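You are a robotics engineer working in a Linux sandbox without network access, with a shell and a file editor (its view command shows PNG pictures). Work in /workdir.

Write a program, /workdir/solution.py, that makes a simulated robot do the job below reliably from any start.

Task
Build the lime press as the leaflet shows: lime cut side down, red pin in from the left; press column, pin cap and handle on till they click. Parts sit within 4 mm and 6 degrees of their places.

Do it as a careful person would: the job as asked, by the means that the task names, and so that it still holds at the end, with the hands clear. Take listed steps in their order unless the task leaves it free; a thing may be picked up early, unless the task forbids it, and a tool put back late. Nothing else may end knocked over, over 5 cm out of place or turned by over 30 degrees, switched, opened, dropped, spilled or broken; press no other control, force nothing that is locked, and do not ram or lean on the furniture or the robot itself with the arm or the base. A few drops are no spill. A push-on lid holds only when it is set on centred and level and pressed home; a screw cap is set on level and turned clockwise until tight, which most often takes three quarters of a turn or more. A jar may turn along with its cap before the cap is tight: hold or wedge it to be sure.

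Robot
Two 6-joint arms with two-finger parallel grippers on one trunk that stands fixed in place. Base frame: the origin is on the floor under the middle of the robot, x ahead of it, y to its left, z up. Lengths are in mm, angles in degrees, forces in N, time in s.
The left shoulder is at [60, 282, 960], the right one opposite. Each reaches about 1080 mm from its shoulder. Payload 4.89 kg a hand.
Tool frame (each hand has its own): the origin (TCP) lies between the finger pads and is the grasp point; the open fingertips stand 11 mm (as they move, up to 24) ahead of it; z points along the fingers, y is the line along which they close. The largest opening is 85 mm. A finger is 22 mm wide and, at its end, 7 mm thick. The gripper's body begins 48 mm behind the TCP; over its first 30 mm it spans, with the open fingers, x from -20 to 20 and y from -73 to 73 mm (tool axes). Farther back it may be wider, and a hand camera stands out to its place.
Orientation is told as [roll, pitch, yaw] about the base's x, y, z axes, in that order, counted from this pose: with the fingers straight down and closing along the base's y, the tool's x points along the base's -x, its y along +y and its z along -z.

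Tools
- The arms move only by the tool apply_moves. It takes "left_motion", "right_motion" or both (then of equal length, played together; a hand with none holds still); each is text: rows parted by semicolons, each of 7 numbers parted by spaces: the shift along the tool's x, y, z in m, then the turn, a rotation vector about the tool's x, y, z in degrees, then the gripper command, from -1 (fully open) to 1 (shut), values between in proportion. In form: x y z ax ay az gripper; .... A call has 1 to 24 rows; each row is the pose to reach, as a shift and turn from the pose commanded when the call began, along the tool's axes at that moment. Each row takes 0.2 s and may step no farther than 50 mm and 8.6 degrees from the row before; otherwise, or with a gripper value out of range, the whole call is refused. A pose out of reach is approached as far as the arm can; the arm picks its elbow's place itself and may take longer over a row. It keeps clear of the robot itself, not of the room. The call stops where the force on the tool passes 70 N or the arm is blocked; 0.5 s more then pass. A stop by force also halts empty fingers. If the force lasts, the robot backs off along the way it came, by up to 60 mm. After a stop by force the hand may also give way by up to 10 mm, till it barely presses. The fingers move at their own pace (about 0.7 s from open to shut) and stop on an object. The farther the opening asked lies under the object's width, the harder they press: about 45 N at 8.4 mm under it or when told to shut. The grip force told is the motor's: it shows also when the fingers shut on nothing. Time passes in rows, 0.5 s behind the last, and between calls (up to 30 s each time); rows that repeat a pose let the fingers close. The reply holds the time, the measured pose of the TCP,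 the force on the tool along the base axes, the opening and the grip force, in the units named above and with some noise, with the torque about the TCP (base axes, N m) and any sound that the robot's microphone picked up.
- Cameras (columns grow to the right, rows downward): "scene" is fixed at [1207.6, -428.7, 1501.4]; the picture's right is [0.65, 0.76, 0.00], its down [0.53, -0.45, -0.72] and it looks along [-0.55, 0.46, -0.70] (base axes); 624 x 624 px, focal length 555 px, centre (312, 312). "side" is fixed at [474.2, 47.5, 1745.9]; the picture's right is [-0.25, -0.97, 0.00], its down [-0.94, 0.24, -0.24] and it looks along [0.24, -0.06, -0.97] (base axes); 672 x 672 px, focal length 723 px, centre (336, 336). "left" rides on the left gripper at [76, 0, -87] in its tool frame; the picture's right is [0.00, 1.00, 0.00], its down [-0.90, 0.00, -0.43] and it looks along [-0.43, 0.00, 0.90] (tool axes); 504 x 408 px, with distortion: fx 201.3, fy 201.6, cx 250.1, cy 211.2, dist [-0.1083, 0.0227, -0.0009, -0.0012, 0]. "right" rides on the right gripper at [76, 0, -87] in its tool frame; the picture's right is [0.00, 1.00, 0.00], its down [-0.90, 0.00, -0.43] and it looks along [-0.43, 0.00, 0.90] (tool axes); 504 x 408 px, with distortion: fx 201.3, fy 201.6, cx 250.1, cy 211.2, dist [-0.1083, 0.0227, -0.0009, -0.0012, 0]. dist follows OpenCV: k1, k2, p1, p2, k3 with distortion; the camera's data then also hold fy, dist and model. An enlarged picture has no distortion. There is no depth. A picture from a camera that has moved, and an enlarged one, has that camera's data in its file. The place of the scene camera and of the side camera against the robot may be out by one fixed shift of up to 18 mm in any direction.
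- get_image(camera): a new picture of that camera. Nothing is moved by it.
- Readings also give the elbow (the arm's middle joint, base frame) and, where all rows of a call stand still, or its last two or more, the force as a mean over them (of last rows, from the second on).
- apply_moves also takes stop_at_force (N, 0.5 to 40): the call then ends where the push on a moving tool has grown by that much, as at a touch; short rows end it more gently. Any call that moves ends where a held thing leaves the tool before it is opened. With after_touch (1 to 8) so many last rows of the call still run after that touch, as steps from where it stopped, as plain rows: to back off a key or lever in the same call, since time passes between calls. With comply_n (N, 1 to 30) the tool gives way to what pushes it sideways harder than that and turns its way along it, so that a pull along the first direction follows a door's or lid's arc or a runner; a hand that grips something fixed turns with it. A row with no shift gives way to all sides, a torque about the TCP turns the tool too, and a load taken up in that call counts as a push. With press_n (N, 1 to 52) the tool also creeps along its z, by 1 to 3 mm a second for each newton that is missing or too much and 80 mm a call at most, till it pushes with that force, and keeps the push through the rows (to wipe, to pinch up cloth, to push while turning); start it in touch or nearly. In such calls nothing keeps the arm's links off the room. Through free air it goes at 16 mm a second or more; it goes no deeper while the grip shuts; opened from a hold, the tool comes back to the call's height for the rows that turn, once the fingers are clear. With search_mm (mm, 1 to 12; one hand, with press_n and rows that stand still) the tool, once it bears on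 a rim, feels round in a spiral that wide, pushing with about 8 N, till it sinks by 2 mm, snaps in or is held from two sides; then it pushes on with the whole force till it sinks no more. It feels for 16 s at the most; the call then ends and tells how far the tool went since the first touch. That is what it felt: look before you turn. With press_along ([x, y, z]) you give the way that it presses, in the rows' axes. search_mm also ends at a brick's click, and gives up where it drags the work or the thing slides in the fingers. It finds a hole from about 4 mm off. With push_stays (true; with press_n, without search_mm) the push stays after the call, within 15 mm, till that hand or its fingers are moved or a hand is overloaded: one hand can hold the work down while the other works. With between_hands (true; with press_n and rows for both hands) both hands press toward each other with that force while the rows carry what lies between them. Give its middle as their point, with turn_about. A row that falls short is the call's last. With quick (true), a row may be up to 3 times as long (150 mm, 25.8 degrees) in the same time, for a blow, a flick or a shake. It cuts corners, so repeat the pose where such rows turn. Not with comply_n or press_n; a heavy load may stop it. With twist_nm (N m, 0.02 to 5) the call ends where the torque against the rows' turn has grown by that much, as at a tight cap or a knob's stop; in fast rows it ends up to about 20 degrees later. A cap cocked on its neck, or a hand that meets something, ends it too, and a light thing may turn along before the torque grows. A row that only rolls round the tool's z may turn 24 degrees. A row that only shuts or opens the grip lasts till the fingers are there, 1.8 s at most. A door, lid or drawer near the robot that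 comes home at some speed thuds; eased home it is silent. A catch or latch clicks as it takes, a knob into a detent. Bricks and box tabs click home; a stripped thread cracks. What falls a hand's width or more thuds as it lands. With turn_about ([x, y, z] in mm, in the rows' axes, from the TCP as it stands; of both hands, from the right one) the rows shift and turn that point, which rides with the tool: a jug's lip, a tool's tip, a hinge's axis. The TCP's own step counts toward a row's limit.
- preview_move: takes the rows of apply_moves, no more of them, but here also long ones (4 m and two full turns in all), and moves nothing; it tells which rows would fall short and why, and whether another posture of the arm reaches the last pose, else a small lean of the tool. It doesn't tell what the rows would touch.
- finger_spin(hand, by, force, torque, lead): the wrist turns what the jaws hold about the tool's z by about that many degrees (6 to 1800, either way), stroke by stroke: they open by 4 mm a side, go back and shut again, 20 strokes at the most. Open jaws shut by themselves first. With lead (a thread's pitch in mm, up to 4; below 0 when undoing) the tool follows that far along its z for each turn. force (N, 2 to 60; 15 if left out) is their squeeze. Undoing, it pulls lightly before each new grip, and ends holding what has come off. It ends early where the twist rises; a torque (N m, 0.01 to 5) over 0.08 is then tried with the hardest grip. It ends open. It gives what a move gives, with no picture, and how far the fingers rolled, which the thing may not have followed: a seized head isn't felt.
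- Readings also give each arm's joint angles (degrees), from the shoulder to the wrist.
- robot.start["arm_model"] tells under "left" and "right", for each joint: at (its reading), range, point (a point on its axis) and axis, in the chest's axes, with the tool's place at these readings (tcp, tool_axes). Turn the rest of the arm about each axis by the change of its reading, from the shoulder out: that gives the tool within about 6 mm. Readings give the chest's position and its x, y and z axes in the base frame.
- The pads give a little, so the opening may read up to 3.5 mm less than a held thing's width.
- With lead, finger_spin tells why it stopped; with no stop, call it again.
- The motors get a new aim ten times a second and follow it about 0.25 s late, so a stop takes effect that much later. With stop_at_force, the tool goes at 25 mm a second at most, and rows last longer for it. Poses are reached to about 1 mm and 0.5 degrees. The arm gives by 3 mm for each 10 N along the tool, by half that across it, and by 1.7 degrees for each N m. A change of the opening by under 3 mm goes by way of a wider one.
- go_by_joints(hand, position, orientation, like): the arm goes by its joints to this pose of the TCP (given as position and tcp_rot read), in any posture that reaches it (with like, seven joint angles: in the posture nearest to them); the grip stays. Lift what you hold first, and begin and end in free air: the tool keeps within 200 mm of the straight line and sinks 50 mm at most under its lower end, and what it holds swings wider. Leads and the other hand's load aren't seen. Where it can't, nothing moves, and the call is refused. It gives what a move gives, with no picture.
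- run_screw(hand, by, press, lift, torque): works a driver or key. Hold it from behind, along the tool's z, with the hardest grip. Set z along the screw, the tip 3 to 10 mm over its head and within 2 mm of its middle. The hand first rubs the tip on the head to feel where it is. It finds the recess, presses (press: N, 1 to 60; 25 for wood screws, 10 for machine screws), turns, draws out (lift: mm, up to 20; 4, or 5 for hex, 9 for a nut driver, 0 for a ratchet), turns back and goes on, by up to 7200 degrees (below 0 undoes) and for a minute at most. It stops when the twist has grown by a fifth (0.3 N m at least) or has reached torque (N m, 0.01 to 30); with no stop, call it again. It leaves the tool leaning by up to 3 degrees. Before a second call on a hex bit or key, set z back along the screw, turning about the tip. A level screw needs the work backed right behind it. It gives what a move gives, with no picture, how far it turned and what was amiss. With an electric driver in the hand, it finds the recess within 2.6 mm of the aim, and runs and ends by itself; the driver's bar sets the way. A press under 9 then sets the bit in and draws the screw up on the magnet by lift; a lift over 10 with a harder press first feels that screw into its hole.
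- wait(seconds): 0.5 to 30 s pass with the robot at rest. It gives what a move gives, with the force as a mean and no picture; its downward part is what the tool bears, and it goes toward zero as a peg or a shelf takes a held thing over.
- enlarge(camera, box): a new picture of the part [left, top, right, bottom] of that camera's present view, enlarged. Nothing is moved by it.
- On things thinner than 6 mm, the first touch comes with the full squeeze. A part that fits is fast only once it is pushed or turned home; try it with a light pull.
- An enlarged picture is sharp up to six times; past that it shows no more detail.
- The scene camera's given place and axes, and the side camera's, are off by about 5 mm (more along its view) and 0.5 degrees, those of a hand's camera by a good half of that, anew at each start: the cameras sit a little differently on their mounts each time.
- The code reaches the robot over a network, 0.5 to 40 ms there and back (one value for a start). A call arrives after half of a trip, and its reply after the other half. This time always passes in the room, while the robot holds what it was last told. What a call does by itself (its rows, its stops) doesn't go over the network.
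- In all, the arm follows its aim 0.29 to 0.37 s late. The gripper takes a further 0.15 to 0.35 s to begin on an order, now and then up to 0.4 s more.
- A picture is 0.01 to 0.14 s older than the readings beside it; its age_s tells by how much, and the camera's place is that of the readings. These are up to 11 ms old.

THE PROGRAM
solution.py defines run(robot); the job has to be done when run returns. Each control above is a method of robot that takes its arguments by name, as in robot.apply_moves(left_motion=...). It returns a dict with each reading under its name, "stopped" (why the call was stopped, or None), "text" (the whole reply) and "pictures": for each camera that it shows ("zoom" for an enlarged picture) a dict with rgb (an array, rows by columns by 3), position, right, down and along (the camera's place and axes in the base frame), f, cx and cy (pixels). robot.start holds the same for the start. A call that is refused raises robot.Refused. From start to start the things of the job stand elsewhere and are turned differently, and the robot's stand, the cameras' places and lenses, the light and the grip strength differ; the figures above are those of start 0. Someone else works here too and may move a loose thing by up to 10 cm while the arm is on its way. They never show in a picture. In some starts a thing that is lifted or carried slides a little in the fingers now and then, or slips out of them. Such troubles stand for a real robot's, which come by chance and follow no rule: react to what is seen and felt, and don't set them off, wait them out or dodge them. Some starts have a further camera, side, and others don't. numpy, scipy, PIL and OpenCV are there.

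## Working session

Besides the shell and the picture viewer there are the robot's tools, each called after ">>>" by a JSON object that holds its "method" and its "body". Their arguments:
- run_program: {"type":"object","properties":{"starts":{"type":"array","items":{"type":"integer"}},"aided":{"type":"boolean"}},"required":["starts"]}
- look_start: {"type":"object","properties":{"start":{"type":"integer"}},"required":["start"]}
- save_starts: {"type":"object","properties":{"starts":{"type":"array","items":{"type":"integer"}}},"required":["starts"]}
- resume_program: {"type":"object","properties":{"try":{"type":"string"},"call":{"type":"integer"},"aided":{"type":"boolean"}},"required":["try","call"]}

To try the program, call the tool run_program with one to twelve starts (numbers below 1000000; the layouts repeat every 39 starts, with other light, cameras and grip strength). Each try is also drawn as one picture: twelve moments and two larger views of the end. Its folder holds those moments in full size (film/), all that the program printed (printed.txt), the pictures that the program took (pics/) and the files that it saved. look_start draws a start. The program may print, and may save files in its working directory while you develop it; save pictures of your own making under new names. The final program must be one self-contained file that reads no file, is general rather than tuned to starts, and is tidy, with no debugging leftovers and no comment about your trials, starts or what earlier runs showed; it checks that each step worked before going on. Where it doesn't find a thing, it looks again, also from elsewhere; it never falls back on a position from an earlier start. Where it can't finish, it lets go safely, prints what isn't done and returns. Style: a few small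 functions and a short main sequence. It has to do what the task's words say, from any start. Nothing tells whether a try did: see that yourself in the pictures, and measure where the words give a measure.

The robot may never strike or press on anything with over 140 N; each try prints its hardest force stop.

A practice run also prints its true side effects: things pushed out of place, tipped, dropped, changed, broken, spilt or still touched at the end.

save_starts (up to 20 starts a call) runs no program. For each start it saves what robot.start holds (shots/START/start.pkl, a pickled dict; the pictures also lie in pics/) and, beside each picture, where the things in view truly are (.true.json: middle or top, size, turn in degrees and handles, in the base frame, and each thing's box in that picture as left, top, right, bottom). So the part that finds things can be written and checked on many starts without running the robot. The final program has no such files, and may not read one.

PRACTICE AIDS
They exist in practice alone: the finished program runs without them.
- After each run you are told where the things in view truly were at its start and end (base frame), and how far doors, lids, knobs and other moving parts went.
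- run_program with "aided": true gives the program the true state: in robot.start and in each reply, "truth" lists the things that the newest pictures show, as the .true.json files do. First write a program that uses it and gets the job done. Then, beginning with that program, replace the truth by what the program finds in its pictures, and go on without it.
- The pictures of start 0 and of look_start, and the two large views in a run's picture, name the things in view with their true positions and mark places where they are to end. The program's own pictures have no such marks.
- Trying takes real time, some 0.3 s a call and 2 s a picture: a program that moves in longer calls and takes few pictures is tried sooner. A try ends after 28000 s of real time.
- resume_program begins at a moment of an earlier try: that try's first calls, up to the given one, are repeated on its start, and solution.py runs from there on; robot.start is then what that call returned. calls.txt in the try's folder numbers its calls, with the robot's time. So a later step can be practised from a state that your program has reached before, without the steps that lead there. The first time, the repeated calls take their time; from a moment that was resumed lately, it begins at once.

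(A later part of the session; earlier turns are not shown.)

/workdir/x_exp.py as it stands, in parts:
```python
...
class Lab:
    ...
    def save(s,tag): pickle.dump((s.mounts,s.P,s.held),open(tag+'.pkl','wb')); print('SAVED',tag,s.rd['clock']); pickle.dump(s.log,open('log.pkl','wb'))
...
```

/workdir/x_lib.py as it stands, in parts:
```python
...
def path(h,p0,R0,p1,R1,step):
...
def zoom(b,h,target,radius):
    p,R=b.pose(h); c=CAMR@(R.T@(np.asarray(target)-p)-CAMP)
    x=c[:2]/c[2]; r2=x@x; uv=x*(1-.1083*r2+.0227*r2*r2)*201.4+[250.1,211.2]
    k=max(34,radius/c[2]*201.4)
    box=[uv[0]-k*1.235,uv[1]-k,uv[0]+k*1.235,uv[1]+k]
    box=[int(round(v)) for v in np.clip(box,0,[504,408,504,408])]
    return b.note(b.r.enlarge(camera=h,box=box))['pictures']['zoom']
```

```bash
cd /workdir && for s in 449 463 464 465; do echo "== $s"; awk '/INJ lever/{f=1} f' runs/047_start$s/log.txt | grep -v " round " | cut -c1-170 | head -42; done; python3 sv.py 047_start449 455 480 4
```

```text
== 449
INJ lever t410 [792. -69. 921.] -> ([761.0, -72.0, 874.0], -86.0, 95)
Trouble: injected.
 462 find lever [(0.08, 0.11)]
 462 studied lever [763.6 -71.1 874.4] up [ 0.1 -0.   1. ] 0.42
 525 find lever []
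 525 studied lever [761.4 -71.2 874.6] up [ 0.1 -0.   1. ] 0.46
 525      vs truth lever [0.4 0.8 0.6] 1 tilt 95
 548   seen lime [ 0.7 -0.1 -1.3 -0.1  0.  -0. ] [0.37 0.20]
Trouble: the lime is not seen in its place.
 600 find lime []
 600 studied lime [746.3 -72.  858.9] up [ 0.2 -0.1  1. ] 0.51
 655 find lime []
 655 studied lime [746.8 -71.6 859.4] up [0.2 0.  1. ] 0.57
 655      vs truth lime [0.8 0.4 2.4]  tilt 1
 671   seen strainer [ 0.2  0.9 -0.8  1.9 -0.3 -0. ] [0.59 0.55]
 671      vs truth strainer [1.4 0.8 0.1]  tilt 1
 671 plan lime None
 671 relay lime left 8 w 40 lean 11 0 to [787.6 294.7 738.5] up [0. 0. 1.]
 688   seen lime [-0.7 -1.8 -0.6 -0.2 -0.1  0. ] [0.65 0.13]
 729 find lime []
 729 studied lime [746.5 -71.6 859.2] up [ 0.2 -0.   1. ] 0.58
 784 find lime []
 784 studied lime [747.2 -70.8 858.1] up [ 0.2 -0.1  1. ] 0.57
 784      vs truth lime [1.2 1.2 1.1]  tilt 1
 784 plan lime None
 784 relay lime left 8 w 40 lean 4 10 to [787.6 294.7 738.5] up [0. 0. 1.]
 809   seen lime [-0.7  0.3 -0.2  0.  -0.1 -0. ] [0.65 0.07]
 851 find lime []
 851 studied lime [746.9 -70.9 858. ] up [ 0.3 -0.   1. ] 0.53
 906 find lime []
 906 studied lime [747.2 -71.2 859.4] up [0.2 0.  1. ] 0.6
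 906      vs truth lime [1.2 0.8 2.4]  tilt 1
 906 plan lime None
 906 relay lime left 8 w 40 lean 11 0 to [787.6 294.7 738.5] up [0. 0. 1.]
 931   seen lime [-2.5 -0.4  0.3  0.  -0.   0. ] [0.49 0.14]
 973 find lime []
 973 studied lime [747.  -71.5 859.5] up [ 0.2 -0.1  1. ] 0.54
1029 find lime []
1029 studied lime [747.2 -70.8 858.6] up [ 0.2 -0.1  1. ] 0.59
1029      vs truth lime [1.2 1.2 1.6]  tilt 1
1029 plan lime None
1029 relay lime left 8 w 40 lean 3 10 to [787.6 294.7 738.5] up [0. 0. 1.]
== 463
INJ lever t551 [832.  -1. 924.] -> ([802.0, 0.0, 874.0], -93.0, 95)
Trouble: injected.
 604 find lever [(0.06, 0.13)]
 604 studied lever [806.8   0.2 873.5] up [ 0.1 -0.   1. ] 0.3
 668 find lever []
 668 studied lever [802.    0.5 874. ] up [0.1 0.  1. ] 0.43
 668      vs truth lever [ 0.   0.5 -0. ] 0 tilt 95
 691   seen lime [ 0.3  0.3 -1.1 -0.   0.  -0. ] [0.23 0.43]
 691      vs truth lime [ 4.  -0.9  1.4]  tilt 1
 691 plan lever ('left', 1.0, 15)
 702   seen column [-0.3  0.4  0.3 -0.  -0.   0. ] [0.46 0.49]
 702      vs truth column [-0.4  0.5  0.2] 0 tilt 0
 706   seen lever [-0.9 -0.1  0.1 -0.2 -0.  -0.4] [0.48 0.44]
 706      vs truth lever [-0.9  0.8 -0. ] 0 tilt 95
 706 plan lever ('left', 1.0, 15)
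 709   confirm lever [-0.1 -0.   0.   0.   0.   0. ] 0.45
 713    at l [ 0.3 -0.3 -0.6 -0.1  0.3 -0.3] F [-0.7, 0.3, -0.6] gap 25.1   #366
 715    shut l F [0.7, 0.9, 1.2] gap 11.8   #367
 715   gauged lever [ 0.   0.4 -0.1 -0.   0.1 -0.1] 0.45
 719   held lever [-0.2  0.1  0.   0.  -0.   0. ] [-0.3  0.1 -0.6  0.1 -0.6 -0. ] [0.56 0.57]
 725    feel l [-0.7  0.3 -0.2] F [-0.8, 0.5, 0.5] gap 11.8 stopped in row 19 (left hand): the force on the tool changed  #373
 726    press 2 l [-0.8  0.3 -0.5] F [-1.7, 0.8, 2.5] gap 11.8   #374
 734   seen lever [ 0.9  0.1  0.3 -0.7 -1.3  0.1] [0.42 0.46]
 734      vs truth lever [0.4 0.5 0.4] 0 tilt 91
 734 plan pin ('left', 6.7, 28)
 741   seen column [-0.2  1.1 -0.4 -0.1 -0.1  0.1] [0.48 0.44]
 741      vs truth column [-0.6  1.7 -0.2] 0 tilt 0
 747   seen pin [-0.5 -0.   0.7  0.3 -0.  -1.8] [0.64 0.68]
 747      vs truth pin [-0.7  1.5 -0.1] 0 tilt 90
 747 plan pin ('left', 5.9, 28)
 750   confirm pin [ 0.1  1.1  0.   0.   0.  -0. ] 0.63
 754    at l [ 0.6 -0.3  1.1  0.  -0.1 -0.2] F [-0.6, -0.5, -0.3] gap 34.9   #392
 756    shut l F [-0.1, -0.4, 0.2] gap 21.6   #393
 756   gauged pin [-0.5 -0.7 -0.  -0.  -0.  -0. ] 0.56
 761    ! DROP at [845.5, 106.8, 879.1] 12.7
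 761    ! stopped in row 14 (left hand): the held thing left the tool; the commanded pose is now the measured one #398
Trouble: the pin has slipped from the left hand.
 818 find pin [(0.37, 0.58)]
 818 studied pin [880.4 170.2 756.4] up [ 0. -0.  1.] 0.5
 818      vs truth pin [ 0.4  1.2 -0.6] -88 tilt 88
 834   seen lever [-0.3 -0.9 -0.8  1.9  0.7 -0.4] [0.25 0.36]
 834      vs truth lever [-0.   0.2  0.3] 0 tilt 91
== 464
INJ lever t545 [ 760. -125.  947.] -> ([791.0, -130.0, 769.0], 100.0, 90)
Trouble: injected.
 597 find lever [(0.09, 0.17), (0.08, 0.15)]
 597 studied lever [ 791.1 -130.6  770.9] up [-0.  0. -1.] 0.45
 597      vs truth lever [ 0.1 -0.6  1.9] -179 tilt 90
 622   seen lime [-0.1 -0.  -0.6 -0.1 -0.1  0. ] [0.58 0.56]
 622      vs truth lime [ 0.1 -0.2  2.3]  tilt 1
 622 plan lever None
 622 relay lever right 138 w 10 lean 59 64 to [ 789.6 -263.6  752.6] up [-0.9  0.   0.5]
 638   seen lever [ 1.5  0.8 -0.2  1.5 -0.1  0.6] [0.53 0.42]
 638      vs truth lever [ 1.7 -0.6  2.2] -179 tilt 90
 638 plan lever None
 638 relay lever right 140 w 10 lean 60 64 to [ 789.6 -263.6  752.6] up [-0.9  0.   0.5]
 647   confirm lever [ 0.  -0.1  0.   0.   0.  -0. ] 0.42
 651    at r [-1.1  0.7 -0.6 -0.2 -0.1 -0.2] F [0.2, -0.4, -0.1] gap 23.2   #336
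 653    shut r F [-0.5, -1.3, 0.5] gap 0.0   #337
Trouble: the fingers missed the lever.
 658 plan lever None
 658 relay lever right 141 w 10 lean 54 61 to [ 784.5 -259.1  753.3] up [-0.9  0.2  0.4]
 674   seen lever [-2.3 11.3 -0.2  0.2 -0.1  1.1] [0.19 0.17]
 721 find lever [(0.11, 0.21), (0.08, 0.19)]
 721 studied lever [ 792.2 -131.5  767.4] up [ 0.  0. -1.] 0.45
 782 find lever [(0.11, 0.24)]
 782 studied lever [ 792.5 -132.9  770.7] up [-0.  0. -1.] 0.42
 782      vs truth lever [0.5 0.1 1.7] -180 tilt 90
 782 plan lever None
Trouble: no hand can take the lever as it lies.
 851 find lever [(0.11, 0.22), (0.09, 0.2)]
 851 studied lever [ 792.2 -133.   770.7] up [-0.1  0.  -1. ] 0.47
 851      vs truth lever [ 0.2 -0.   1.7] -179 tilt 90
 874   seen lime [-0.   0.1 -0.1 -0.1  0.   0. ] [0.62 0.58]
 874      vs truth lime [ 0.1 -0.2  2.2]  tilt 1
 874 plan lever None
 874 relay lever right 139 w 10 lean 60 61 to [ 788.8 -267.7  752.9] up [-0.9  0.1  0.5]
 889   seen lever [ 2.2  0.3  0.6  0.8 -0.4  0.1] [0.25 0.26]
 936 find lever [(0.11, 0.22), (0.08, 0.2)]
 936 studied lever [ 792.6 -133.2  770.3] up [-0.  0. -1.] 0.46
 936      vs truth lever [ 0.6 -0.2  1.3] -179 tilt 90
 936 plan lever None
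 936 relay lever right 141 w 10 lean 59 61 to [ 788.8 -267.7  752.9] up [-0.9  0.1  0.5]
 967   seen lever [ 3.8  0.   0.5  1.6 -0.5  0.1] [0.24 0.27]
1014 find lever [(0.09, 0.21), (0.07, 0.2)]
== 465
INJ lever t468 [829.  15. 942.] -> ([854.0, -14.0, 771.0], -130.0, 64)
Trouble: injected.
 521 find lever [(0.14, 0.2), (0.12, 0.18)]
 521 studied lever [745.   50.7 749.4] up [ 0.1  0.1 -1. ] 0.22
 583 find lever []
 583 studied lever [802.4  35.9 884.1] up [-0.2  0.3  0.9] 0.19
 664 find lever [(0.12, 0.25), (0.09, 0.23)]
 664 studied lever [854.2 -15.2 771.2] up [-0.4 -0.   0.9] 0.48
 664      vs truth lever [ 0.2 -1.2  0.2] 0 tilt 64
 688   seen lime [ 0.2  0.  -0.9 -0.  -0.   0. ] [0.56 0.59]
 688      vs truth lime [-0.8 -0.4  2.1]  tilt 1
 688 plan lever None
Trouble: no hand can take the lever as it lies.
 749 find lever [(0.11, 0.23), (0.08, 0.22)]
 749 studied lever [854.3 -15.4 771. ] up [-0.4 -0.   0.9] 0.47
 749      vs truth lever [ 0.3 -1.4  0. ] 0 tilt 64
 772   seen lime [-0.2  0.1  0.3  0.  -0.  -0. ] [0.58 0.56]
 772      vs truth lime [-1.1 -0.4  2.4]  tilt 1
 772 plan lever None
Trouble: no hand can take the lever as it lies.
 830 find lever [(0.12, 0.23), (0.08, 0.23)]
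 830 studied lever [854.4 -15.4 770.9] up [-0.4 -0.   0.9] 0.48
 830      vs truth lever [ 0.4 -1.4 -0.1] 0 tilt 64
 852   seen lime [ 0.1  0.  -0.2 -0.  -0.   0. ] [0.61 0.56]
 852      vs truth lime [-1.  -0.4  2.2]  tilt 1
 852 plan lever None
Trouble: no hand can take the lever as it lies.
 912 find lever [(0.12, 0.23), (0.09, 0.22)]
 912 studied lever [854.2 -15.2 771. ] up [-0.4 -0.   0.9] 0.48
 912      vs truth lever [ 0.2 -1.2 -0. ] 0 tilt 64
 935   seen lime [-0.1 -0.1  0.  -0.   0.1  0. ] [0.61 0.58]
 935      vs truth lime [-1.  -0.4  2.2]  tilt 1
 935 plan lever None
Trouble: no hand can take the lever as it lies.
 995 find lever [(0.11, 0.23), (0.08, 0.22)]
 995 studied lever [854.1 -15.3 771.1] up [-0.4 -0.   0.9] 0.49
 995      vs truth lever [ 0.1 -1.3  0.1] 0 tilt 64
1017   seen lime [-0.   0.1 -0.1  0.  -0.  -0. ] [0.62 0.58]
1017      vs truth lime [-1.1 -0.4  2.1]  tilt 1
1017 plan lever None
Trouble: no hand can take the lever as it lies.
Stopped: too many attempts. Not done: lever, pin, cap, handleTraceback (most recent call last):
  File "/workdir/sv.py", line 21, in <module>
    im=draw(view,[(SHAPES[v['name']],v['things'][v['name']])] if v['name'] else [],k=1)
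                                     ~~~~~~~~~~~^^^^^^^^^^^
KeyError: 'lever'
```

```bash
cd /workdir && python3 - <<'EOF'
from PIL import Image
import glob,os
def pics(run): return [f for n,f in sorted((int(os.path.basename(f).split('_')[0]),f) for f in glob.glob(f'runs/{run}/pics/*zoom.png'))]
W,H=300,243; im=Image.new('RGB',(W*5,H*4+330))
for r,run in enumerate(('047_start464','047_start465')):
    for i,f in enumerate(pics(run)[-12:-2]): im.paste(Image.open(f).resize((W,H)),(i%5*W,(2*r+i//5)*H))
s=Image.open('v/sv.png'); s.thumbnail((1500,330)); im.paste(s,(0,4*H)); im.save('v/pm.png')
EOF
```

```text
(no output)
```

View /workdir/v/pm.png

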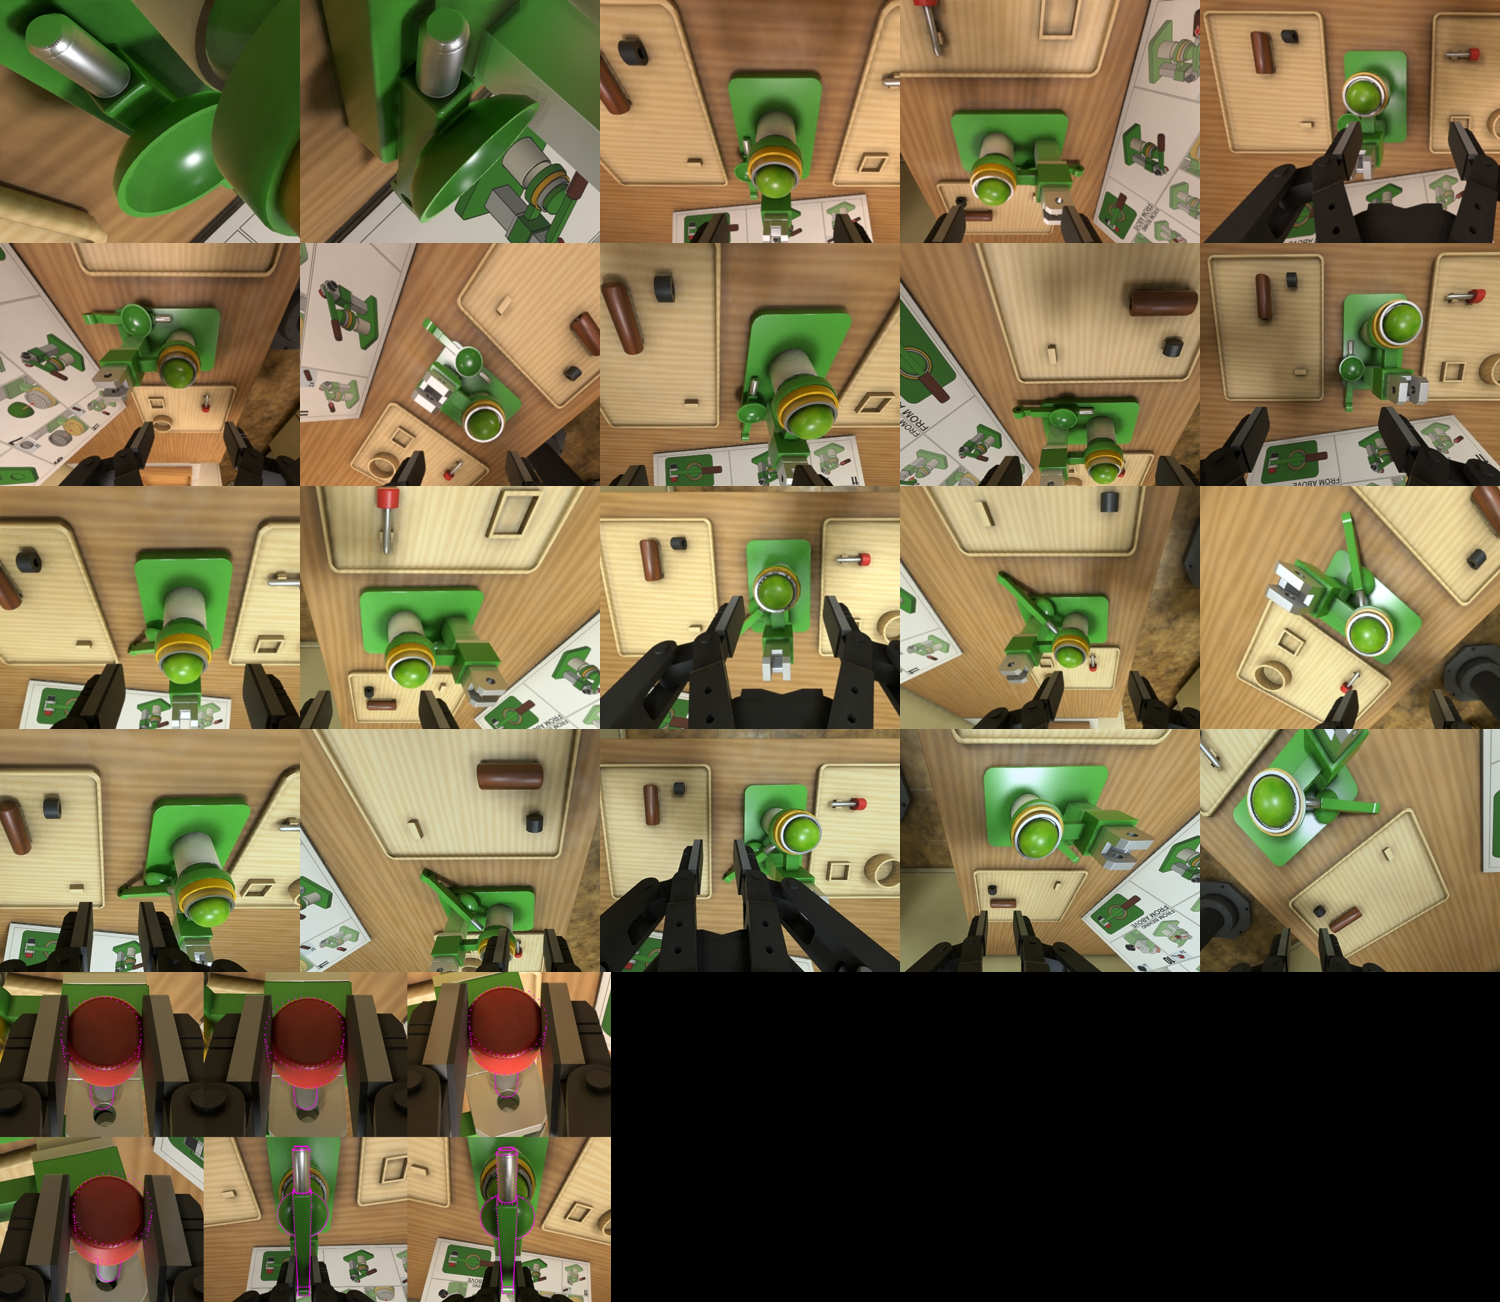

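```bash
cd /workdir && ls && wc -l src/*.py && cat src/a_geom.py src/b_shape.py
```

```text
ba38.pkl
dev.py
e1.py
e10.py
e11.py
e12.py
e13.py
e14.py
e16.py
e17.py
e2.py
e3.py
e4.py
e5.py
e6.py
e6a.py
e7.py
e8.py
e9.py
ed.py
fs.py
ft.py
fv.py
gaps.py
hv.py
jv.py
lint.py
m1.py
m2.py
m3.py
m4.py
m5.py
m6.py
mk.py
mk.sh
mock.py
mont.py
mounts0.pkl
old
pics
pm.py
rp.py
runs
s38.pkl
shots
solution.py
src
start0
sv.py
t1.py
t10.py
t11.py
t12.py
t13.py
t2.py
t3.py
t4.py
t5.py
t6.py
t7.py
t8.py
t9.py
ta.py
tf.py
tr.py
tv.py
v
x_aid.py
x_drop.py
x_exp.py
x_front.py
x_lib.py
x_log.py
   82 src/a_geom.py
  102 src/b_shape.py
  208 src/c_fit.py
  127 src/d_parts.py
  225 src/e_arm.py
  200 src/f_find.py
  123 src/g_cell.py
  265 src/h_plan.py
  237 src/i_look.py
  394 src/j_steps.py
 1963 total
"""Builds the lime press: finds the parts with the hand cameras and puts them together in the leaflet's order."""
import contextlib
import functools
import itertools
import re
from typing import NamedTuple

import cv2
import numpy as np
from scipy.ndimage import gaussian_filter, maximum_filter1d
from scipy.spatial import KDTree
from scipy.spatial.transform import Rotation

X, Y, Z = np.eye(3)
inv = np.linalg.inv
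norm = np.linalg.norm


class Trouble(Exception):
    """A step did not work."""


class Lost(Exception):
    """A part is not to be found, so the job cannot be finished."""


# ---------------------------------------------------------------- poses (4 x 4, mm)

def unit(v):
    return np.asarray(v, float) / norm(v)


def frame(axes=np.eye(3), origin=(0, 0, 0)):
    pose = np.eye(4)
    pose[:3, :3], pose[:3, 3] = axes, origin
    return pose


def shift(*v):
    return frame(origin=np.ravel(v))


def turn(axis, degrees):
    return frame(Rotation.from_rotvec(np.multiply(axis, degrees), degrees=True).as_matrix())


def nudge(step):
    """The pose for three shifts (mm) and a rotation vector (degrees)."""
    return shift(step[:3]) @ turn(step[3:], 1)


def difference(a, b):
    """The step, in a's axes, for which a @ nudge(step) is b."""
    rel = inv(a) @ b
    return np.r_[rel[:3, 3], Rotation.from_matrix(rel[:3, :3]).as_rotvec(degrees=True)]


def distance(a, b):
    return norm(a[:3, 3] - b[:3, 3])


def apply(pose, points):
    points = np.asarray(points)
    return (points.reshape(-1, 3) @ pose[:3, :3].T + pose[:3, 3]).reshape(points.shape)


def angle(a, b):
    return np.degrees(np.arctan2(norm(np.cross(a, b)), np.dot(a, b)))


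def heading(v):
    return np.degrees(np.arctan2(v[1], v[0]))


def raised(pose, height):
    return shift(0, 0, height) @ pose


def withdrawn(tool, height):
    """The tool's pose, raised as steeply as it can be in the plane of its pads."""
    return shift(height * unit(Z - tool[:3, 1] * tool[2, 1])) @ tool


# ---------------------------------------------------------------- shapes

def circle(sides=36):
    a = np.linspace(0, 2 * np.pi, sides, endpoint=False)
    return np.c_[np.cos(a), np.sin(a)]


SQUARE = np.array([(1., -1), (1, 1), (-1, 1), (-1, -1)])
ALONG_X, ALONG_Y = turn(Y, 90), turn(X, -90)


def rounded(half_x, half_y, radius):
    arcs = [np.radians(np.linspace(-90, 0, 7) + 90 * i) for i in range(4)]
    return np.vstack([corner * (half_x - radius, half_y - radius) + radius * np.c_[np.cos(a), np.sin(a)]
                      for corner, a in zip(SQUARE, arcs)])


def loft(outline, profile, place=np.eye(4)):
    """A surface as a grid of points: the outline at each (scale, height) of the profile."""
    return np.array([apply(place, np.c_[outline * s, np.full(len(outline), h)]) for s, h in profile])


def prism(outline, low, high, place=np.eye(4)):
    middle = np.mean(outline, 0)
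    return loft(outline - middle, [(0, low), (1, low), (1, high), (0, high)], place @ shift(*middle, 0))


def box(x, y, z):
    return prism(SQUARE * (np.ptp(x) / 2, np.ptp(y) / 2), *z, shift(np.mean(x), np.mean(y), 0))


def lathe(profile, place=np.eye(4)):
    return loft(circle(), profile, place)


def dome(radius, height, start=0):
    return [(radius * np.cos(a), height * np.sin(a)) for a in np.radians(np.arange(start, 91, 10))]


def scatter(triangle, spacing):
    a, b, c = triangle
    u, v = (g.reshape(-1, 1) for g in np.meshgrid(*[np.arange(0, 1, spacing / norm(p - a)) for p in (b, c)]))
    return (a + u * (b - a) + v * (c - a))[(u + v).ravel() <= 1]


class Shape:
    """Triangles, points along their edges with the normals of the faces to both sides, and a cloud of points."""

    def __init__(self, *grids, spacing=2.0):
        self.grids, triangles, edges = grids, [], []
        for g in grids:
            beside = np.roll(g, -1, 1)
            normal = np.cross(beside[1:] - g[:-1], g[1:] - beside[:-1])
            normal /= norm(normal, axis=2, keepdims=True) + 1e-9
            triangles += [np.stack([g[:-1], beside[:-1], g[1:]], 2), np.stack([beside[:-1], beside[1:], g[1:]], 2)]
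            rims = np.concatenate([-normal[:1], normal, -normal[-1:]])
            edges += [np.stack([g, beside, rims[:-1], rims[1:]], 2),
                      np.stack([g[:-1], g[1:], np.roll(normal, 1, 1), normal], 2)]
        triangles = np.concatenate([t.reshape(-1, 3, 3) for t in triangles])
        area = norm(np.cross(triangles[:, 1] - triangles[:, 0], triangles[:, 2] - triangles[:, 0]), axis=1)
        self.triangles = triangles[area > 1e-4]
        start, end, left, right = np.concatenate([e.reshape(-1, 4, 3) for e in edges]).transpose(1, 0, 2)
        length = norm(end - start, axis=1)
        count = np.where((length > 1e-3) & ((left * right).sum(1) < 0.99999), np.ceil(length / spacing), 0).astype(int)
        edge = np.repeat(np.arange(len(count)), count)
        along = np.concatenate([(np.arange(n) + 0.5) / n for n in count if n])
        self.points = start[edge] + along[:, None] * (end - start)[edge]
        self.tangents = (end - start)[edge] / length[edge, None]
        self.left, self.right = left[edge], right[edge]
        self.sharp = (self.left * self.right).sum(1) < 0.8
        self.middle, self.size = (self.points.min(0) + self.points.max(0)) / 2, np.ptp(self.points, axis=0).max()
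        large = self.triangles[area[area > 1e-4] > (3 * spacing) ** 2]
        cloud = np.vstack([self.points] + [scatter(t, 1.5 * spacing) for t in large])
        self.cloud = cloud[np.unique(cloud // (1.5 * spacing), axis=0, return_index=True)[1]]

    def edges(self, eye, screens, most):
        """At most so many points, with tangents, on the creases and outlines that are visible from the eye."""
        rays = eye - self.points
        a, b = (rays * self.left).sum(1) > 0, (rays * self.right).sum(1) > 0
        drawn = np.flatnonzero((a != b) | (self.sharp & a))
        drawn = drawn[::len(drawn) // most + 1]
        drawn = drawn[~hidden(self.points[drawn], eye, np.concatenate([self.triangles, screens]))]
        return self.points[drawn], self.tangents[drawn]


def hidden(points, eye, triangles):
    """Which points lie behind one of the triangles, as seen from the eye."""
    corners, rays = (triangles - eye).astype(np.float32), (points - eye).astype(np.float32)
    ahead = unit(rays.sum(0) + 1e-6)
    for across in (unit(np.cross(ahead, (0.6, 0.8, 0))), unit(np.cross(ahead, (-0.8, 0.6, 0)))):
        slopes = (rays @ across) / np.maximum(rays @ ahead, 1)
        for wall in (across - slopes.max(initial=0) * ahead, slopes.min(initial=0) * ahead - across):
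            corners = corners[((corners @ wall.astype(np.float32)) < 0).any(1)]
    u, v = corners[:, [1, 2, 0]], corners[:, [2, 0, 1]]
    sides = u[..., [1, 2, 0]] * v[..., [2, 0, 1]] - u[..., [2, 0, 1]] * v[..., [1, 2, 0]]
    volume = (corners[:, 0] * sides[:, 0]).sum(1)
    sides = sides[abs(volume) > 1e-3] / volume[abs(volume) > 1e-3, None, None]
    a, b, c = (rays @ sides[:, i].T for i in range(3))
    nearness = np.where((a >= 0) & (b >= 0) & (c >= 0), a + b + c, 0).max(1, initial=0)
    return nearness > 1 + 0.8 / norm(rays, axis=1)
```

```bash
cd /workdir && cat src/c_fit.py src/d_parts.py
```

```text
# ---------------------------------------------------------------- pictures and edge fitting

class View:
    """An undistorted picture; mounts[camera] corrects its camera's given pose, and woods[camera] its colours."""

    def __init__(self, camera, picture, mounts, woods):
        self.camera, self.mounts, self.woods, self.rgb = camera, mounts, woods, picture["rgb"]
        self.screens = np.zeros((0, 3, 3))
        axes = Rotation.from_matrix(np.c_[picture["right"], picture["down"], picture["along"]])
        self.given = frame(axes.as_matrix(), picture["position"])
        self.f, self.centre = picture["f"], np.array([picture["cx"], picture["cy"]]) - 0.5
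        self.fields, self.edges, self.corrected = {}, {}, {}
        self.tone, self.level = (cv2.GaussianBlur(self.rgb.astype(np.float32), (0, 0), blur) for blur in (1, 4))

    @property
    def pose(self):
        mount = tuple(self.mounts[self.camera])
        if mount not in self.corrected:
            self.corrected[mount] = self.given @ nudge(mount)
        return self.corrected[mount]

    def project(self, points):
        local = apply(inv(self.pose), points)
        return self.f * local[..., :2] / np.maximum(local[..., 2:], 1) + self.centre

    def covers(self, pixels, margin=2):
        return ((pixels >= margin) & (pixels < np.array(self.rgb.shape[1::-1]) - 1 - margin)).all(-1)

    def outline(self, shape, pose, most=1200):
        """The shape's visible edge points (own frame), their pixels and the edges' normals in the picture."""
        back, key = inv(pose), (shape, most)
        if key not in self.edges or (abs(back @ self.edges[key][0] - np.eye(4)) > (0.03, 0.03, 0.03, 2)).any():
            self.edges[key] = pose, shape.edges(apply(back, self.pose[:3, 3]), apply(back, self.screens), most)
        points, tangents = self.edges[key][1]
        pixels = self.project(apply(pose, points))
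        along = self.project(apply(pose, points + tangents)) - pixels
        length = norm(along, axis=1)
        keep = self.covers(pixels) & (length > 0.25 * self.scale(pose))
        return points[keep], pixels[keep], (along[:, ::-1] * (1, -1))[keep] / length[keep, None]

    def scale(self, pose):
        """Pixels per mm at that place."""
        return self.f / max(apply(inv(self.pose), pose[:3, 3])[2], 50)

    def edge_field(self, blur):
        """Thin edges as vectors of twice their direction, smeared over so many pixels."""
        if blur not in self.fields:
            dx, dy = (cv2.Sobel(self.tone, -1, *d) / (4 * self.level + 100) for d in ((1, 0), (0, 1)))
            double = np.dstack([(dx * dx - dy * dy).sum(2), (2 * dx * dy).sum(2)])
            power = norm(double, axis=2)
            half = np.arctan2(double[..., 1], double[..., 0]) / 2
            grid, across = np.dstack(np.indices(power.shape)[::-1]), np.dstack([np.cos(half), np.sin(half)])
            crest = (power >= sample(power, grid + across)) & (power >= sample(power, grid - across))
            thin = double * (crest / (power + EDGE_CONTRAST ** 2))[..., None]
            self.fields[blur] = cv2.GaussianBlur(thin, (0, 0), blur) * blur * 2.5
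        return self.fields[blur]

    def tints(self):
        """The logarithms of green over red, of blue over red and of red."""
        logs = np.log(self.tone + 4)
        return np.dstack([logs[..., 1:] - logs[..., :1], logs[..., 0]])

    def coloured(self, colour):
        """Where the picture shows that colour, judged against the wood of the table."""
        key = colour, *self.woods[self.camera]
        if key not in self.fields:
            tints = self.tints() - (*self.woods[self.camera], 0)
            wood = tints[norm(tints[..., :2], axis=2) < 0.12]
            tints -= np.median(wood, 0) if len(wood) > 5000 else (0, 0, np.median(tints[..., 2]))
            self.fields[key] = COLOURS[colour](*np.moveaxis(tints, 2, 0)).astype(np.float32)
        return self.fields[key]

    def nearest_edges(self, pixels, normals, reach):
        """How far along each normal the likeliest edge lies (px), and how sure that edge is (0 to 1)."""
        steps = np.arange(-np.ceil(reach) - 2, np.ceil(reach) + 3)
        line = pixels[:, None] + steps[:, None] * normals[:, None]
        aside = 1.5 * (normals[:, ::-1] * (1, -1))[:, None]
        tone = sum(sample(self.tone, line + k * aside) for k in (-1, 0, 1)) / 3
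        slope = norm((tone[:, 2:] - tone[:, :-2]) / (sample(self.level, pixels[:, None]) + 25), axis=2)
        before, here, after = slope[:, :-2], slope[:, 1:-1], slope[:, 2:]
        sure = np.where((here > before) & (here >= after), here ** 2 / (here ** 2 + EDGE_CONTRAST ** 2), 0)
        where = steps[2:-2] + 0.5 * (before - after) / np.minimum(before - 2 * here + after, -1e-6)
        best = np.arange(len(pixels)), (sure * np.exp(-(steps[2:-2] / reach) ** 2)).argmax(1)
        return np.where(sure[best] > 0, where[best], 0), sure[best]


class Imprint:
    """A shape's edges just where one view shows them; later views from the same side tell how it has moved since."""

    def __init__(self, shape, pose, view):
        points, pixels, normals = view.outline(shape, pose)
        miss, sure = view.nearest_edges(pixels, normals, view.scale(pose))
        to_camera = inv(view.pose) @ pose
        offsets = normals * miss[:, None] * apply(to_camera, points)[:, 2:] / view.f
        self.points = (points + offsets @ to_camera[:2, :3])[sure > 0.3]
        self.tangents = (normals[:, ::-1] * (1, -1) @ to_camera[:2, :3])[sure > 0.3]

    def edges(self, eye, screens, most):
        return self.points, self.tangents


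def sample(image, pixels):
    grid = pixels.astype(np.float32)
    return cv2.remap(image, grid[..., 0], grid[..., 1], cv2.INTER_LINEAR, borderMode=cv2.BORDER_REPLICATE)


def motion_terms(levers, pulls):
    """How a measure with these gradients changes as its points shift (per mm) and turn (per degree)."""
    return np.c_[pulls, np.radians(np.cross(levers, pulls))]


def edge_equations(view, shape, pose, reach):
    """Per edge point: its miss (mm), its weight, and the miss's slopes by the pose and by the camera's mount."""
    points, pixels, normals = view.outline(shape, pose)
    if not len(points):
        return np.zeros(0), np.zeros(0), np.zeros((0, 6)), np.zeros((0, 6))
    scale, to_camera = view.scale(pose), inv(view.pose) @ pose
    reach = max(reach * scale, 2.0)
    miss, sure = view.nearest_edges(pixels, normals, reach)
    local = apply(to_camera, points)
    pulls = np.c_[normals, -(normals * local[:, :2]).sum(1) / local[:, 2]] * view.f / local[:, 2:] / scale
    weight = sure / (1 + (miss / (0.4 * reach)) ** 2)
    return miss / scale, weight, motion_terms(points, pulls @ to_camera[:3, :3]), -motion_terms(local, pulls)


def fit_together(shapes, guesses, spreads, views, reaches, cameras=()):
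    """The poses that lay the shapes' edges on those in their views; the cameras' mounts are adjusted too.

    A spread tells how far (mm, degrees, own axes) the guess may be off.
    """
    poses, mounts = list(guesses), views[0][0].mounts
    prior = 1 / np.maximum(np.concatenate([*spreads, *[MOUNT_SPREAD] * len(cameras)]), 1e-3) ** 2
    for reach in reaches:
        off = np.concatenate([-difference(*pair) for pair in zip(poses, guesses)] + [mounts[c] for c in cameras])
        lhs, rhs = np.diag(prior), -prior * off
        for i, shape in enumerate(shapes):
            for view in views[i]:
                miss, weight, by_pose, by_mount = edge_equations(view, shape, poses[i], reach)
                slopes = np.hstack([by_pose * (i == k) for k in range(len(shapes))]
                                   + [by_mount * (view.camera == c) for c in cameras])
                weighted = slopes.T * weight / EDGE_NOISE ** 2
                lhs, rhs = lhs + weighted @ slopes, rhs + weighted @ miss
        steps = np.linalg.solve(lhs, rhs).reshape(-1, 6)
        poses = [pose @ nudge(step) for pose, step in zip(poses, steps)]
        for camera, step in zip(cameras, steps[len(shapes):]):
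            mounts[camera] += step
    return poses


def fit(shape, guess, views, spread, reaches=(4, 3, 2, 1.5, 1, 0.7, 0.7)):
    return fit_together([shape], [guess], [spread], [views], reaches)[0]


def edge_scores(shape, pose, views, shifts, grain):
    """For each shift (n x 3, base frame) of the pose, roughly how well the views show the shape's edges there."""
    total, count = np.zeros(len(shifts)), 20
    for view in views:
        points, _, normals = view.outline(shape, pose, 200)
        if len(points):
            points, (nx, ny) = apply(pose, points), normals.T
            field = view.edge_field(max(1, round(0.7 * grain * view.scale(pose))))
            found = sample(field, view.project(points + shifts[:, None]))
            total += np.minimum(found[..., 0] * (nx * nx - ny * ny) + found[..., 1] * 2 * nx * ny, 1).sum(1)
            count += len(points)
    return total / count


def search(shape, guesses, views, shifts, grain, spread):
    """The best fit near any of the guessed poses under any of the shifts, which lie grain mm apart."""
    scores = np.array([edge_scores(shape, guess, views, shifts, grain) for guess in guesses])
    likeliest = np.argsort(-scores.max(1))[:3]
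    fits = [fit(shape, shift(shifts[scores[i].argmax()]) @ guesses[i], views, spread) for i in likeliest]
    return max(fits, key=lambda pose: agreement(shape, pose, views))


def lattice(u, v, reach, grain):
    """Shifts that cover a disc in the plane of u and v."""
    steps = np.arange(-(reach // grain), reach // grain + 1) * grain
    return np.array([a * u + b * v for a in steps for b in steps if np.hypot(a, b) <= reach])


def edge_support(shape, pose, views, reach=1.0):
    """For each of the shape's visible edge points, how well the views show it where the pose puts it (0 to 1)."""
    return np.concatenate([edge_equations(view, shape, pose, reach)[1] for view in views])


def agreement(shape, pose, views, reach=1.0):
    weights = edge_support(shape, pose, views, reach)
    return weights.sum() / max(len(weights), 20)


MOUNT_SPREAD = np.array([2.5, 2.5, 5.0, 0.3, 0.3, 0.3])
EDGE_NOISE = 2.5
EDGE_CONTRAST = 0.12

WOOD = (-0.3, -0.76)
COLOURS = {  # by a view's tints, each less the wood's
    "wood": lambda g, b, r: (abs(g) < 0.08) & (abs(b) < 0.2),
    "paper": lambda g, b, r: (g > 0.2) | (b > 0.45),
    "beige": lambda g, b, r: (abs(g - 0.145) < 0.075) & (abs(b - 0.31) < 0.14),
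    "grey": lambda g, b, r: (abs(g - 0.27) < 0.14) & (b > 0.47) & (r > -1),
    "black": lambda g, b, r: (abs(g - 0.25) < 0.2) & (b > 0.35) & (r < -0.7),
    "green": lambda g, b, r: (g > 0.42) | (abs(g - 0.29) < 0.05) & (abs(b - 0.38) < 0.1) & (r > -0.3),  # or lime flesh
    "yellow": lambda g, b, r: (abs(g) < 0.25) & (b < -0.55),
    "red": lambda g, b, r: 0.4 * b - g > 0.28,
    "brown": lambda g, b, r: abs(0.4 * b - g - 0.2) < 0.12,
}

# ---------------------------------------------------------------- the parts
# Each part's axes are those of the built press: x from the handle to the column, y to the left, z up.

CHEEK = [(-14.9, -118), (-14.9, -139.6), (-9.9, -144.6), (9.9, -144.6), (14.9, -139.6), (14.9, -118)]
BAR = [(-99.4, 6.3), (-99.4, -6.7), (-7.3, -6.7), (-9.6, 2.8), (-20.7, 2.8), (-20.7, 6.3)]
TRAY = [loft(rounded(130, 100, 12), [(1, 0), (1, 15)]), loft(rounded(124, 94, 7), [(1, 15), (1, 5), (0, 5)])]
SHAPES = {
    "leaflet": Shape(prism([(-96, 0), (0, -265), (96, 0)], -210, 210, ALONG_Y), spacing=8),
    "left tray": Shape(*TRAY, lathe([(29.8, 5), (29.8, 27.5), (26.5, 27.5), (26.5, 5)], shift(68, 42, 0)),
                       loft(SQUARE, [(19, 5), (19, 17), (16, 17), (16, 5)], shift(68, -42, 0)), spacing=4),
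    "right tray": Shape(*TRAY, spacing=4),
    "base": Shape(prism(rounded(84.6, 54.6, 13.7), 0.6, 17),
                  loft(SQUARE, [(15.65, 17), (15.65, 14.5)], shift(54.8, 0, 0)),
                  lathe([(26, 17), (26, 14.5)], shift(-20, 0, 0)), spacing=3),
    "column": Shape(box((-14.9, 14.9), (-14.9, 14.9), (0.2, 118)), box((-18.7, 18.7), (-18.7, 18.7), (69.6, 74.9)),
                    prism(CHEEK, 6.5, 14.9, ALONG_Y), prism(CHEEK, -14.9, -6.5, ALONG_Y),
                    box((9.7, 14.9), (-6.5, 6.5), (118, 128.4)), box((-14.9, -9.7), (-6.5, 6.5), (118, 128.4)),
                    lathe([(4.4, -14.9), (4.4, 14.9)], shift(0, 0, 133) @ ALONG_Y)),
    "beaker": Shape(lathe([(0, 0.3), (24.8, 0.3), (24.4, 51.7), (22.3, 51.7), (22.3, 2.7), (0, 2.7)])),
    "bracket": Shape(loft(SQUARE, [(15.45, 0), (19.3, 0), (19.3, 33.3), (15.45, 33.3), (15.45, 0)]),
                     lathe([(26.2, 0), (31.8, 0), (31.8, 11.1), (26.2, 11.1), (26.2, 0)], shift(-75, 0, 0)),
                     box((-45, -19.3), (-8.7, 8.7), (0, 11.6))),
    "funnel": Shape(lathe([(0, 0), (6, 0), (25.6, 11.7), (25.6, 21.7), (29.45, 21.7), (29.45, 31.6), (26.65, 31.6),
                           (26.65, 24.2), (22, 24.2), (22, 11.5), (3, 1)])),
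    "strainer": Shape(lathe([(0, 5.7), (21.85, 5.7), (21.85, 1.2), (22.85, 0.2), (25.4, 0.2), (25.4, 15.9),
                             (22.85, 15.9), (21.85, 14.9), (21.85, 10.4), (0, 10.4)])),
    "lime": Shape(lathe([(0, 0)] + dome(21.1, 24.4))),
    "lever": Shape(lathe([(4.3, -5.8), (10, -5.8), (10, 5.8), (4.3, 5.8), (4.3, -5.8)], ALONG_Y),
                   prism(BAR, -5.8, 5.8, ALONG_Y), lathe(dome(21, 5.1, -90), shift(-75.4, 0, -12.6)),
                   lathe([(0, -123.3), (3.5, -123.3), (5, -121.8), (5, -99.4)], ALONG_X)),
    "pin": Shape(lathe([(0, -41.5), (2.2, -41.5), (4, -39.7), (4, 0), (10.9, 0), (10.9, 13.1), (0, 13.1)], ALONG_Y)),
    "cap": Shape(lathe([(0, -15.9), (9.9, -15.9), (10.9, -14.9), (10.9, 0), (5.3, 0), (4, -2), (4, -9), (0, -9)],
                       ALONG_Y)),
    "handle": Shape(lathe([(0, -69), (9.9, -69), (11.85, -67.1), (11.85, -1.9), (9.9, 0), (6.4, 0), (5, -2), (5, -20),
                           (0, -20)], ALONG_X)),
}
TELLTALES = {  # edges that tell one end from the other, and how well a true one shows at the least
    "strainer": (Shape(*SHAPES["strainer"].grids, *[lathe([(r, 10.5), (r, 10.7)]) for r in range(5, 18, 3)]), 0.1),
    "beaker": (SHAPES["beaker"], 0.1),
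    "column": (SHAPES["column"], 0.3),
    "cap": (SHAPES["cap"], 0.2),
    "handle": (SHAPES["handle"], 0.3),
}


class Grip(NamedTuple):
    tip: tuple  # where the fingertips go, in the part's axes
    width: float
    yaws: tuple
    leans: range = range(-40, 41, 10)


class Joint(NamedTuple):
    parent: str
    place: tuple  # in the parent's axes
    way: np.ndarray  # that the part goes in
    stroke: float  # from how far off it has to come straight
    force: float = 8  # the hardest push
    fall: float = 0  # how far over its place the fingers have to leave it


GRIPS = {
    "column": Grip((0, 0, 88), 30, (0, 90, 180, 270)),
    "beaker": Grip((0, 0, 25), 49, (0,)),
    "bracket": Grip((0, 0, 13.5), 39, (0, 90, 180, 270), range(-60, 61, 10)),
    "funnel": Grip((0, 0, 23), 59, (0,), range(-70, 71, 10)),
    "strainer": Grip((0, 0, 8.5), 51, (0,)),
    "lime": Grip((0, 0, 2), 42, (0,)),
    "lever": Grip((-32, 0, -5), 12, (0, 180)),
    "pin": Grip((0, 16.9, -9.4), 22, (-90,), range(28, 29)),
    "cap": Grip((0, -17.7, -9.4), 22, (90,), range(28, 29)),
    "handle": Grip((-35, 0, -6), 24, (0, 180)),
}
PINCHES = {  # lines across which a part can be taken however it lies: their direction, the width, and their middles
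    "column": [(across, 30, [(0, 0, 20), (0, 0, 50), (0, 0, 92), (0, 0, 128)]) for across in (X, Y)],
    "beaker": [(Y, 49, [(0, 0, 14), (0, 0, 26), (0, 0, 44)]), (Y, 5, [(0, 22, 47)]), (Z, 52, [(0, 15, 26)])],
    "bracket": [(X, 39, [(0, 0, 25), (0, 19, 12), (0, -19, 12)]), (Y, 39, [(0, 0, 10), (0, 0, 23), (15, 0, 16)]),
                (Y, 64, [(-75, 0, 0), (-75, 0, 11)]), (Z, 33, [(0, 15, 16.6), (0, -15, 16.6), (15, 0, 16.6)]),
                (Z, 11, [(-75, 28, 5.5), (-75, -28, 5.5), (-103, 0, 5.5)]), (X, 8, [(-103, 0, 3), (-103, 0, 8)])],
    "funnel": [(Y, 59, [(0, 0, 20), (0, 0, 29)]), (Y, 51, [(0, 0, 8)]), (Y, 5, [(0, 26.8, 32)])],
    "strainer": [(Y, 51, [(0, 0, 0), (0, 0, 8), (0, 0, 16)]), (Y, 6, [(0, 22.2, -2), (0, 22.2, 18)]),
                 (Z, 16, [(0, 20, 8)])],
    "lime": [(Y, 42, [(0, 0, 2), (0, 0, 7)]), (Y, 40, [(0, 0, 13)]), (Z, 24, [(0, 0, 12)])],
    "lever": [(Y, 12, [(-32, 0, 0), (-32, 0, -8), (0, 0, 0)]), (Z, 13, [(-38, 0, 0)]), (Y, 42, [(-75.4, 0, -12)]),
              *[((0, *across), 10, [(-113, 0, 0)]) for across in circle(16)[:8]]],
    "pin": [(X, 22, [(0, 6.5, 0)]), (X, 8, [(0, -15, 0), (0, -30, 0)])],
    "cap": [(X, 22, [(0, -16, 0), (0, -8, 0), (0, 0, 0)]), (Y, 16, [(0, -8, 0)])],
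    "handle": [(Y, 24, [(-12, 0, 0), (-35, 0, 0), (-58, 0, 0)]), (X, 69, [(-34.5, 0, 0)])],
}
PUSHES = {  # from where the fingertips push on a part that is in
    "column": Grip((0, 0, 156), 14, (0, 90, 180, 270)),
    "pin": Grip((0, 44, -10.3), 0, (-90,), range(28, 29)),
}
WRENCHES = {  # turn the base this way or that: one open finger in its socket, the other beside its flank
    sense: Grip((24, 34.4 * sense, 7.5), 85, (42 * sense, 42 * sense + 180), range(1)) for sense in (1, -1)}
HOOK = Grip((-12, 0, 13), 0, (0,), range(20, 51, 5))  # draws it: shut fingers pressed into its round hollow
SOFT_GAPS = {"lime": 37.5}
SAGS = {"column": 22, "beaker": 14}  # the room that a tall part needs under it, should it slide down in the fingers
JOINTS = {  # in the leaflet's order
    "column": Joint("base", (55, 0, 6), -Z, 14, force=26),
    "beaker": Joint("base", (-20, 0, 12.5), -Z, 8),
    "bracket": Joint("column", (0, 0, 75.3), -Z, 73),
    "funnel": Joint("bracket", (-75, 0, -9.5), -Z, 16, force=4),
    "strainer": Joint("funnel", (0, 0, 24.5), -Z, 10, force=4),
    "lime": Joint("strainer", (0, 0, 10.4), -Z, 10, force=4, fall=3.5),
    "lever": Joint("column", (0, 0, 133), -Z, 25, force=6),
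    "pin": Joint("column", (0, 15, 133), -Y, 45, force=6),
    "cap": Joint("column", (0, -15, 133), Y, 15, force=26),
    "handle": Joint("lever", (-100, 0, 0), X, 27),
}
IN_TRAYS = ("lever", "pin", "cap", "handle")
CLICKING = ("column", "cap", "handle")
ROUND_ABOUT = {"beaker": Z, "funnel": Z, "strainer": Z, "lime": Z, "pin": Y, "cap": Y, "handle": X}


@functools.cache
def twins(name):
    """The turns that leave the part as it is."""
    if name in ROUND_ABOUT:
        return [turn(ROUND_ABOUT[name], a) for a in range(0, 360, 15)]
    return [np.eye(4), turn(Z, 180)] if name == "column" else [np.eye(4)]


def leeway(name, mm, degrees):
    """A spread of so many mm and degrees, but for the turn that a round part does not show."""
    return np.r_[np.ones(3) * mm, degrees * (1 - ROUND_ABOUT.get(name, np.zeros(3)))]
```

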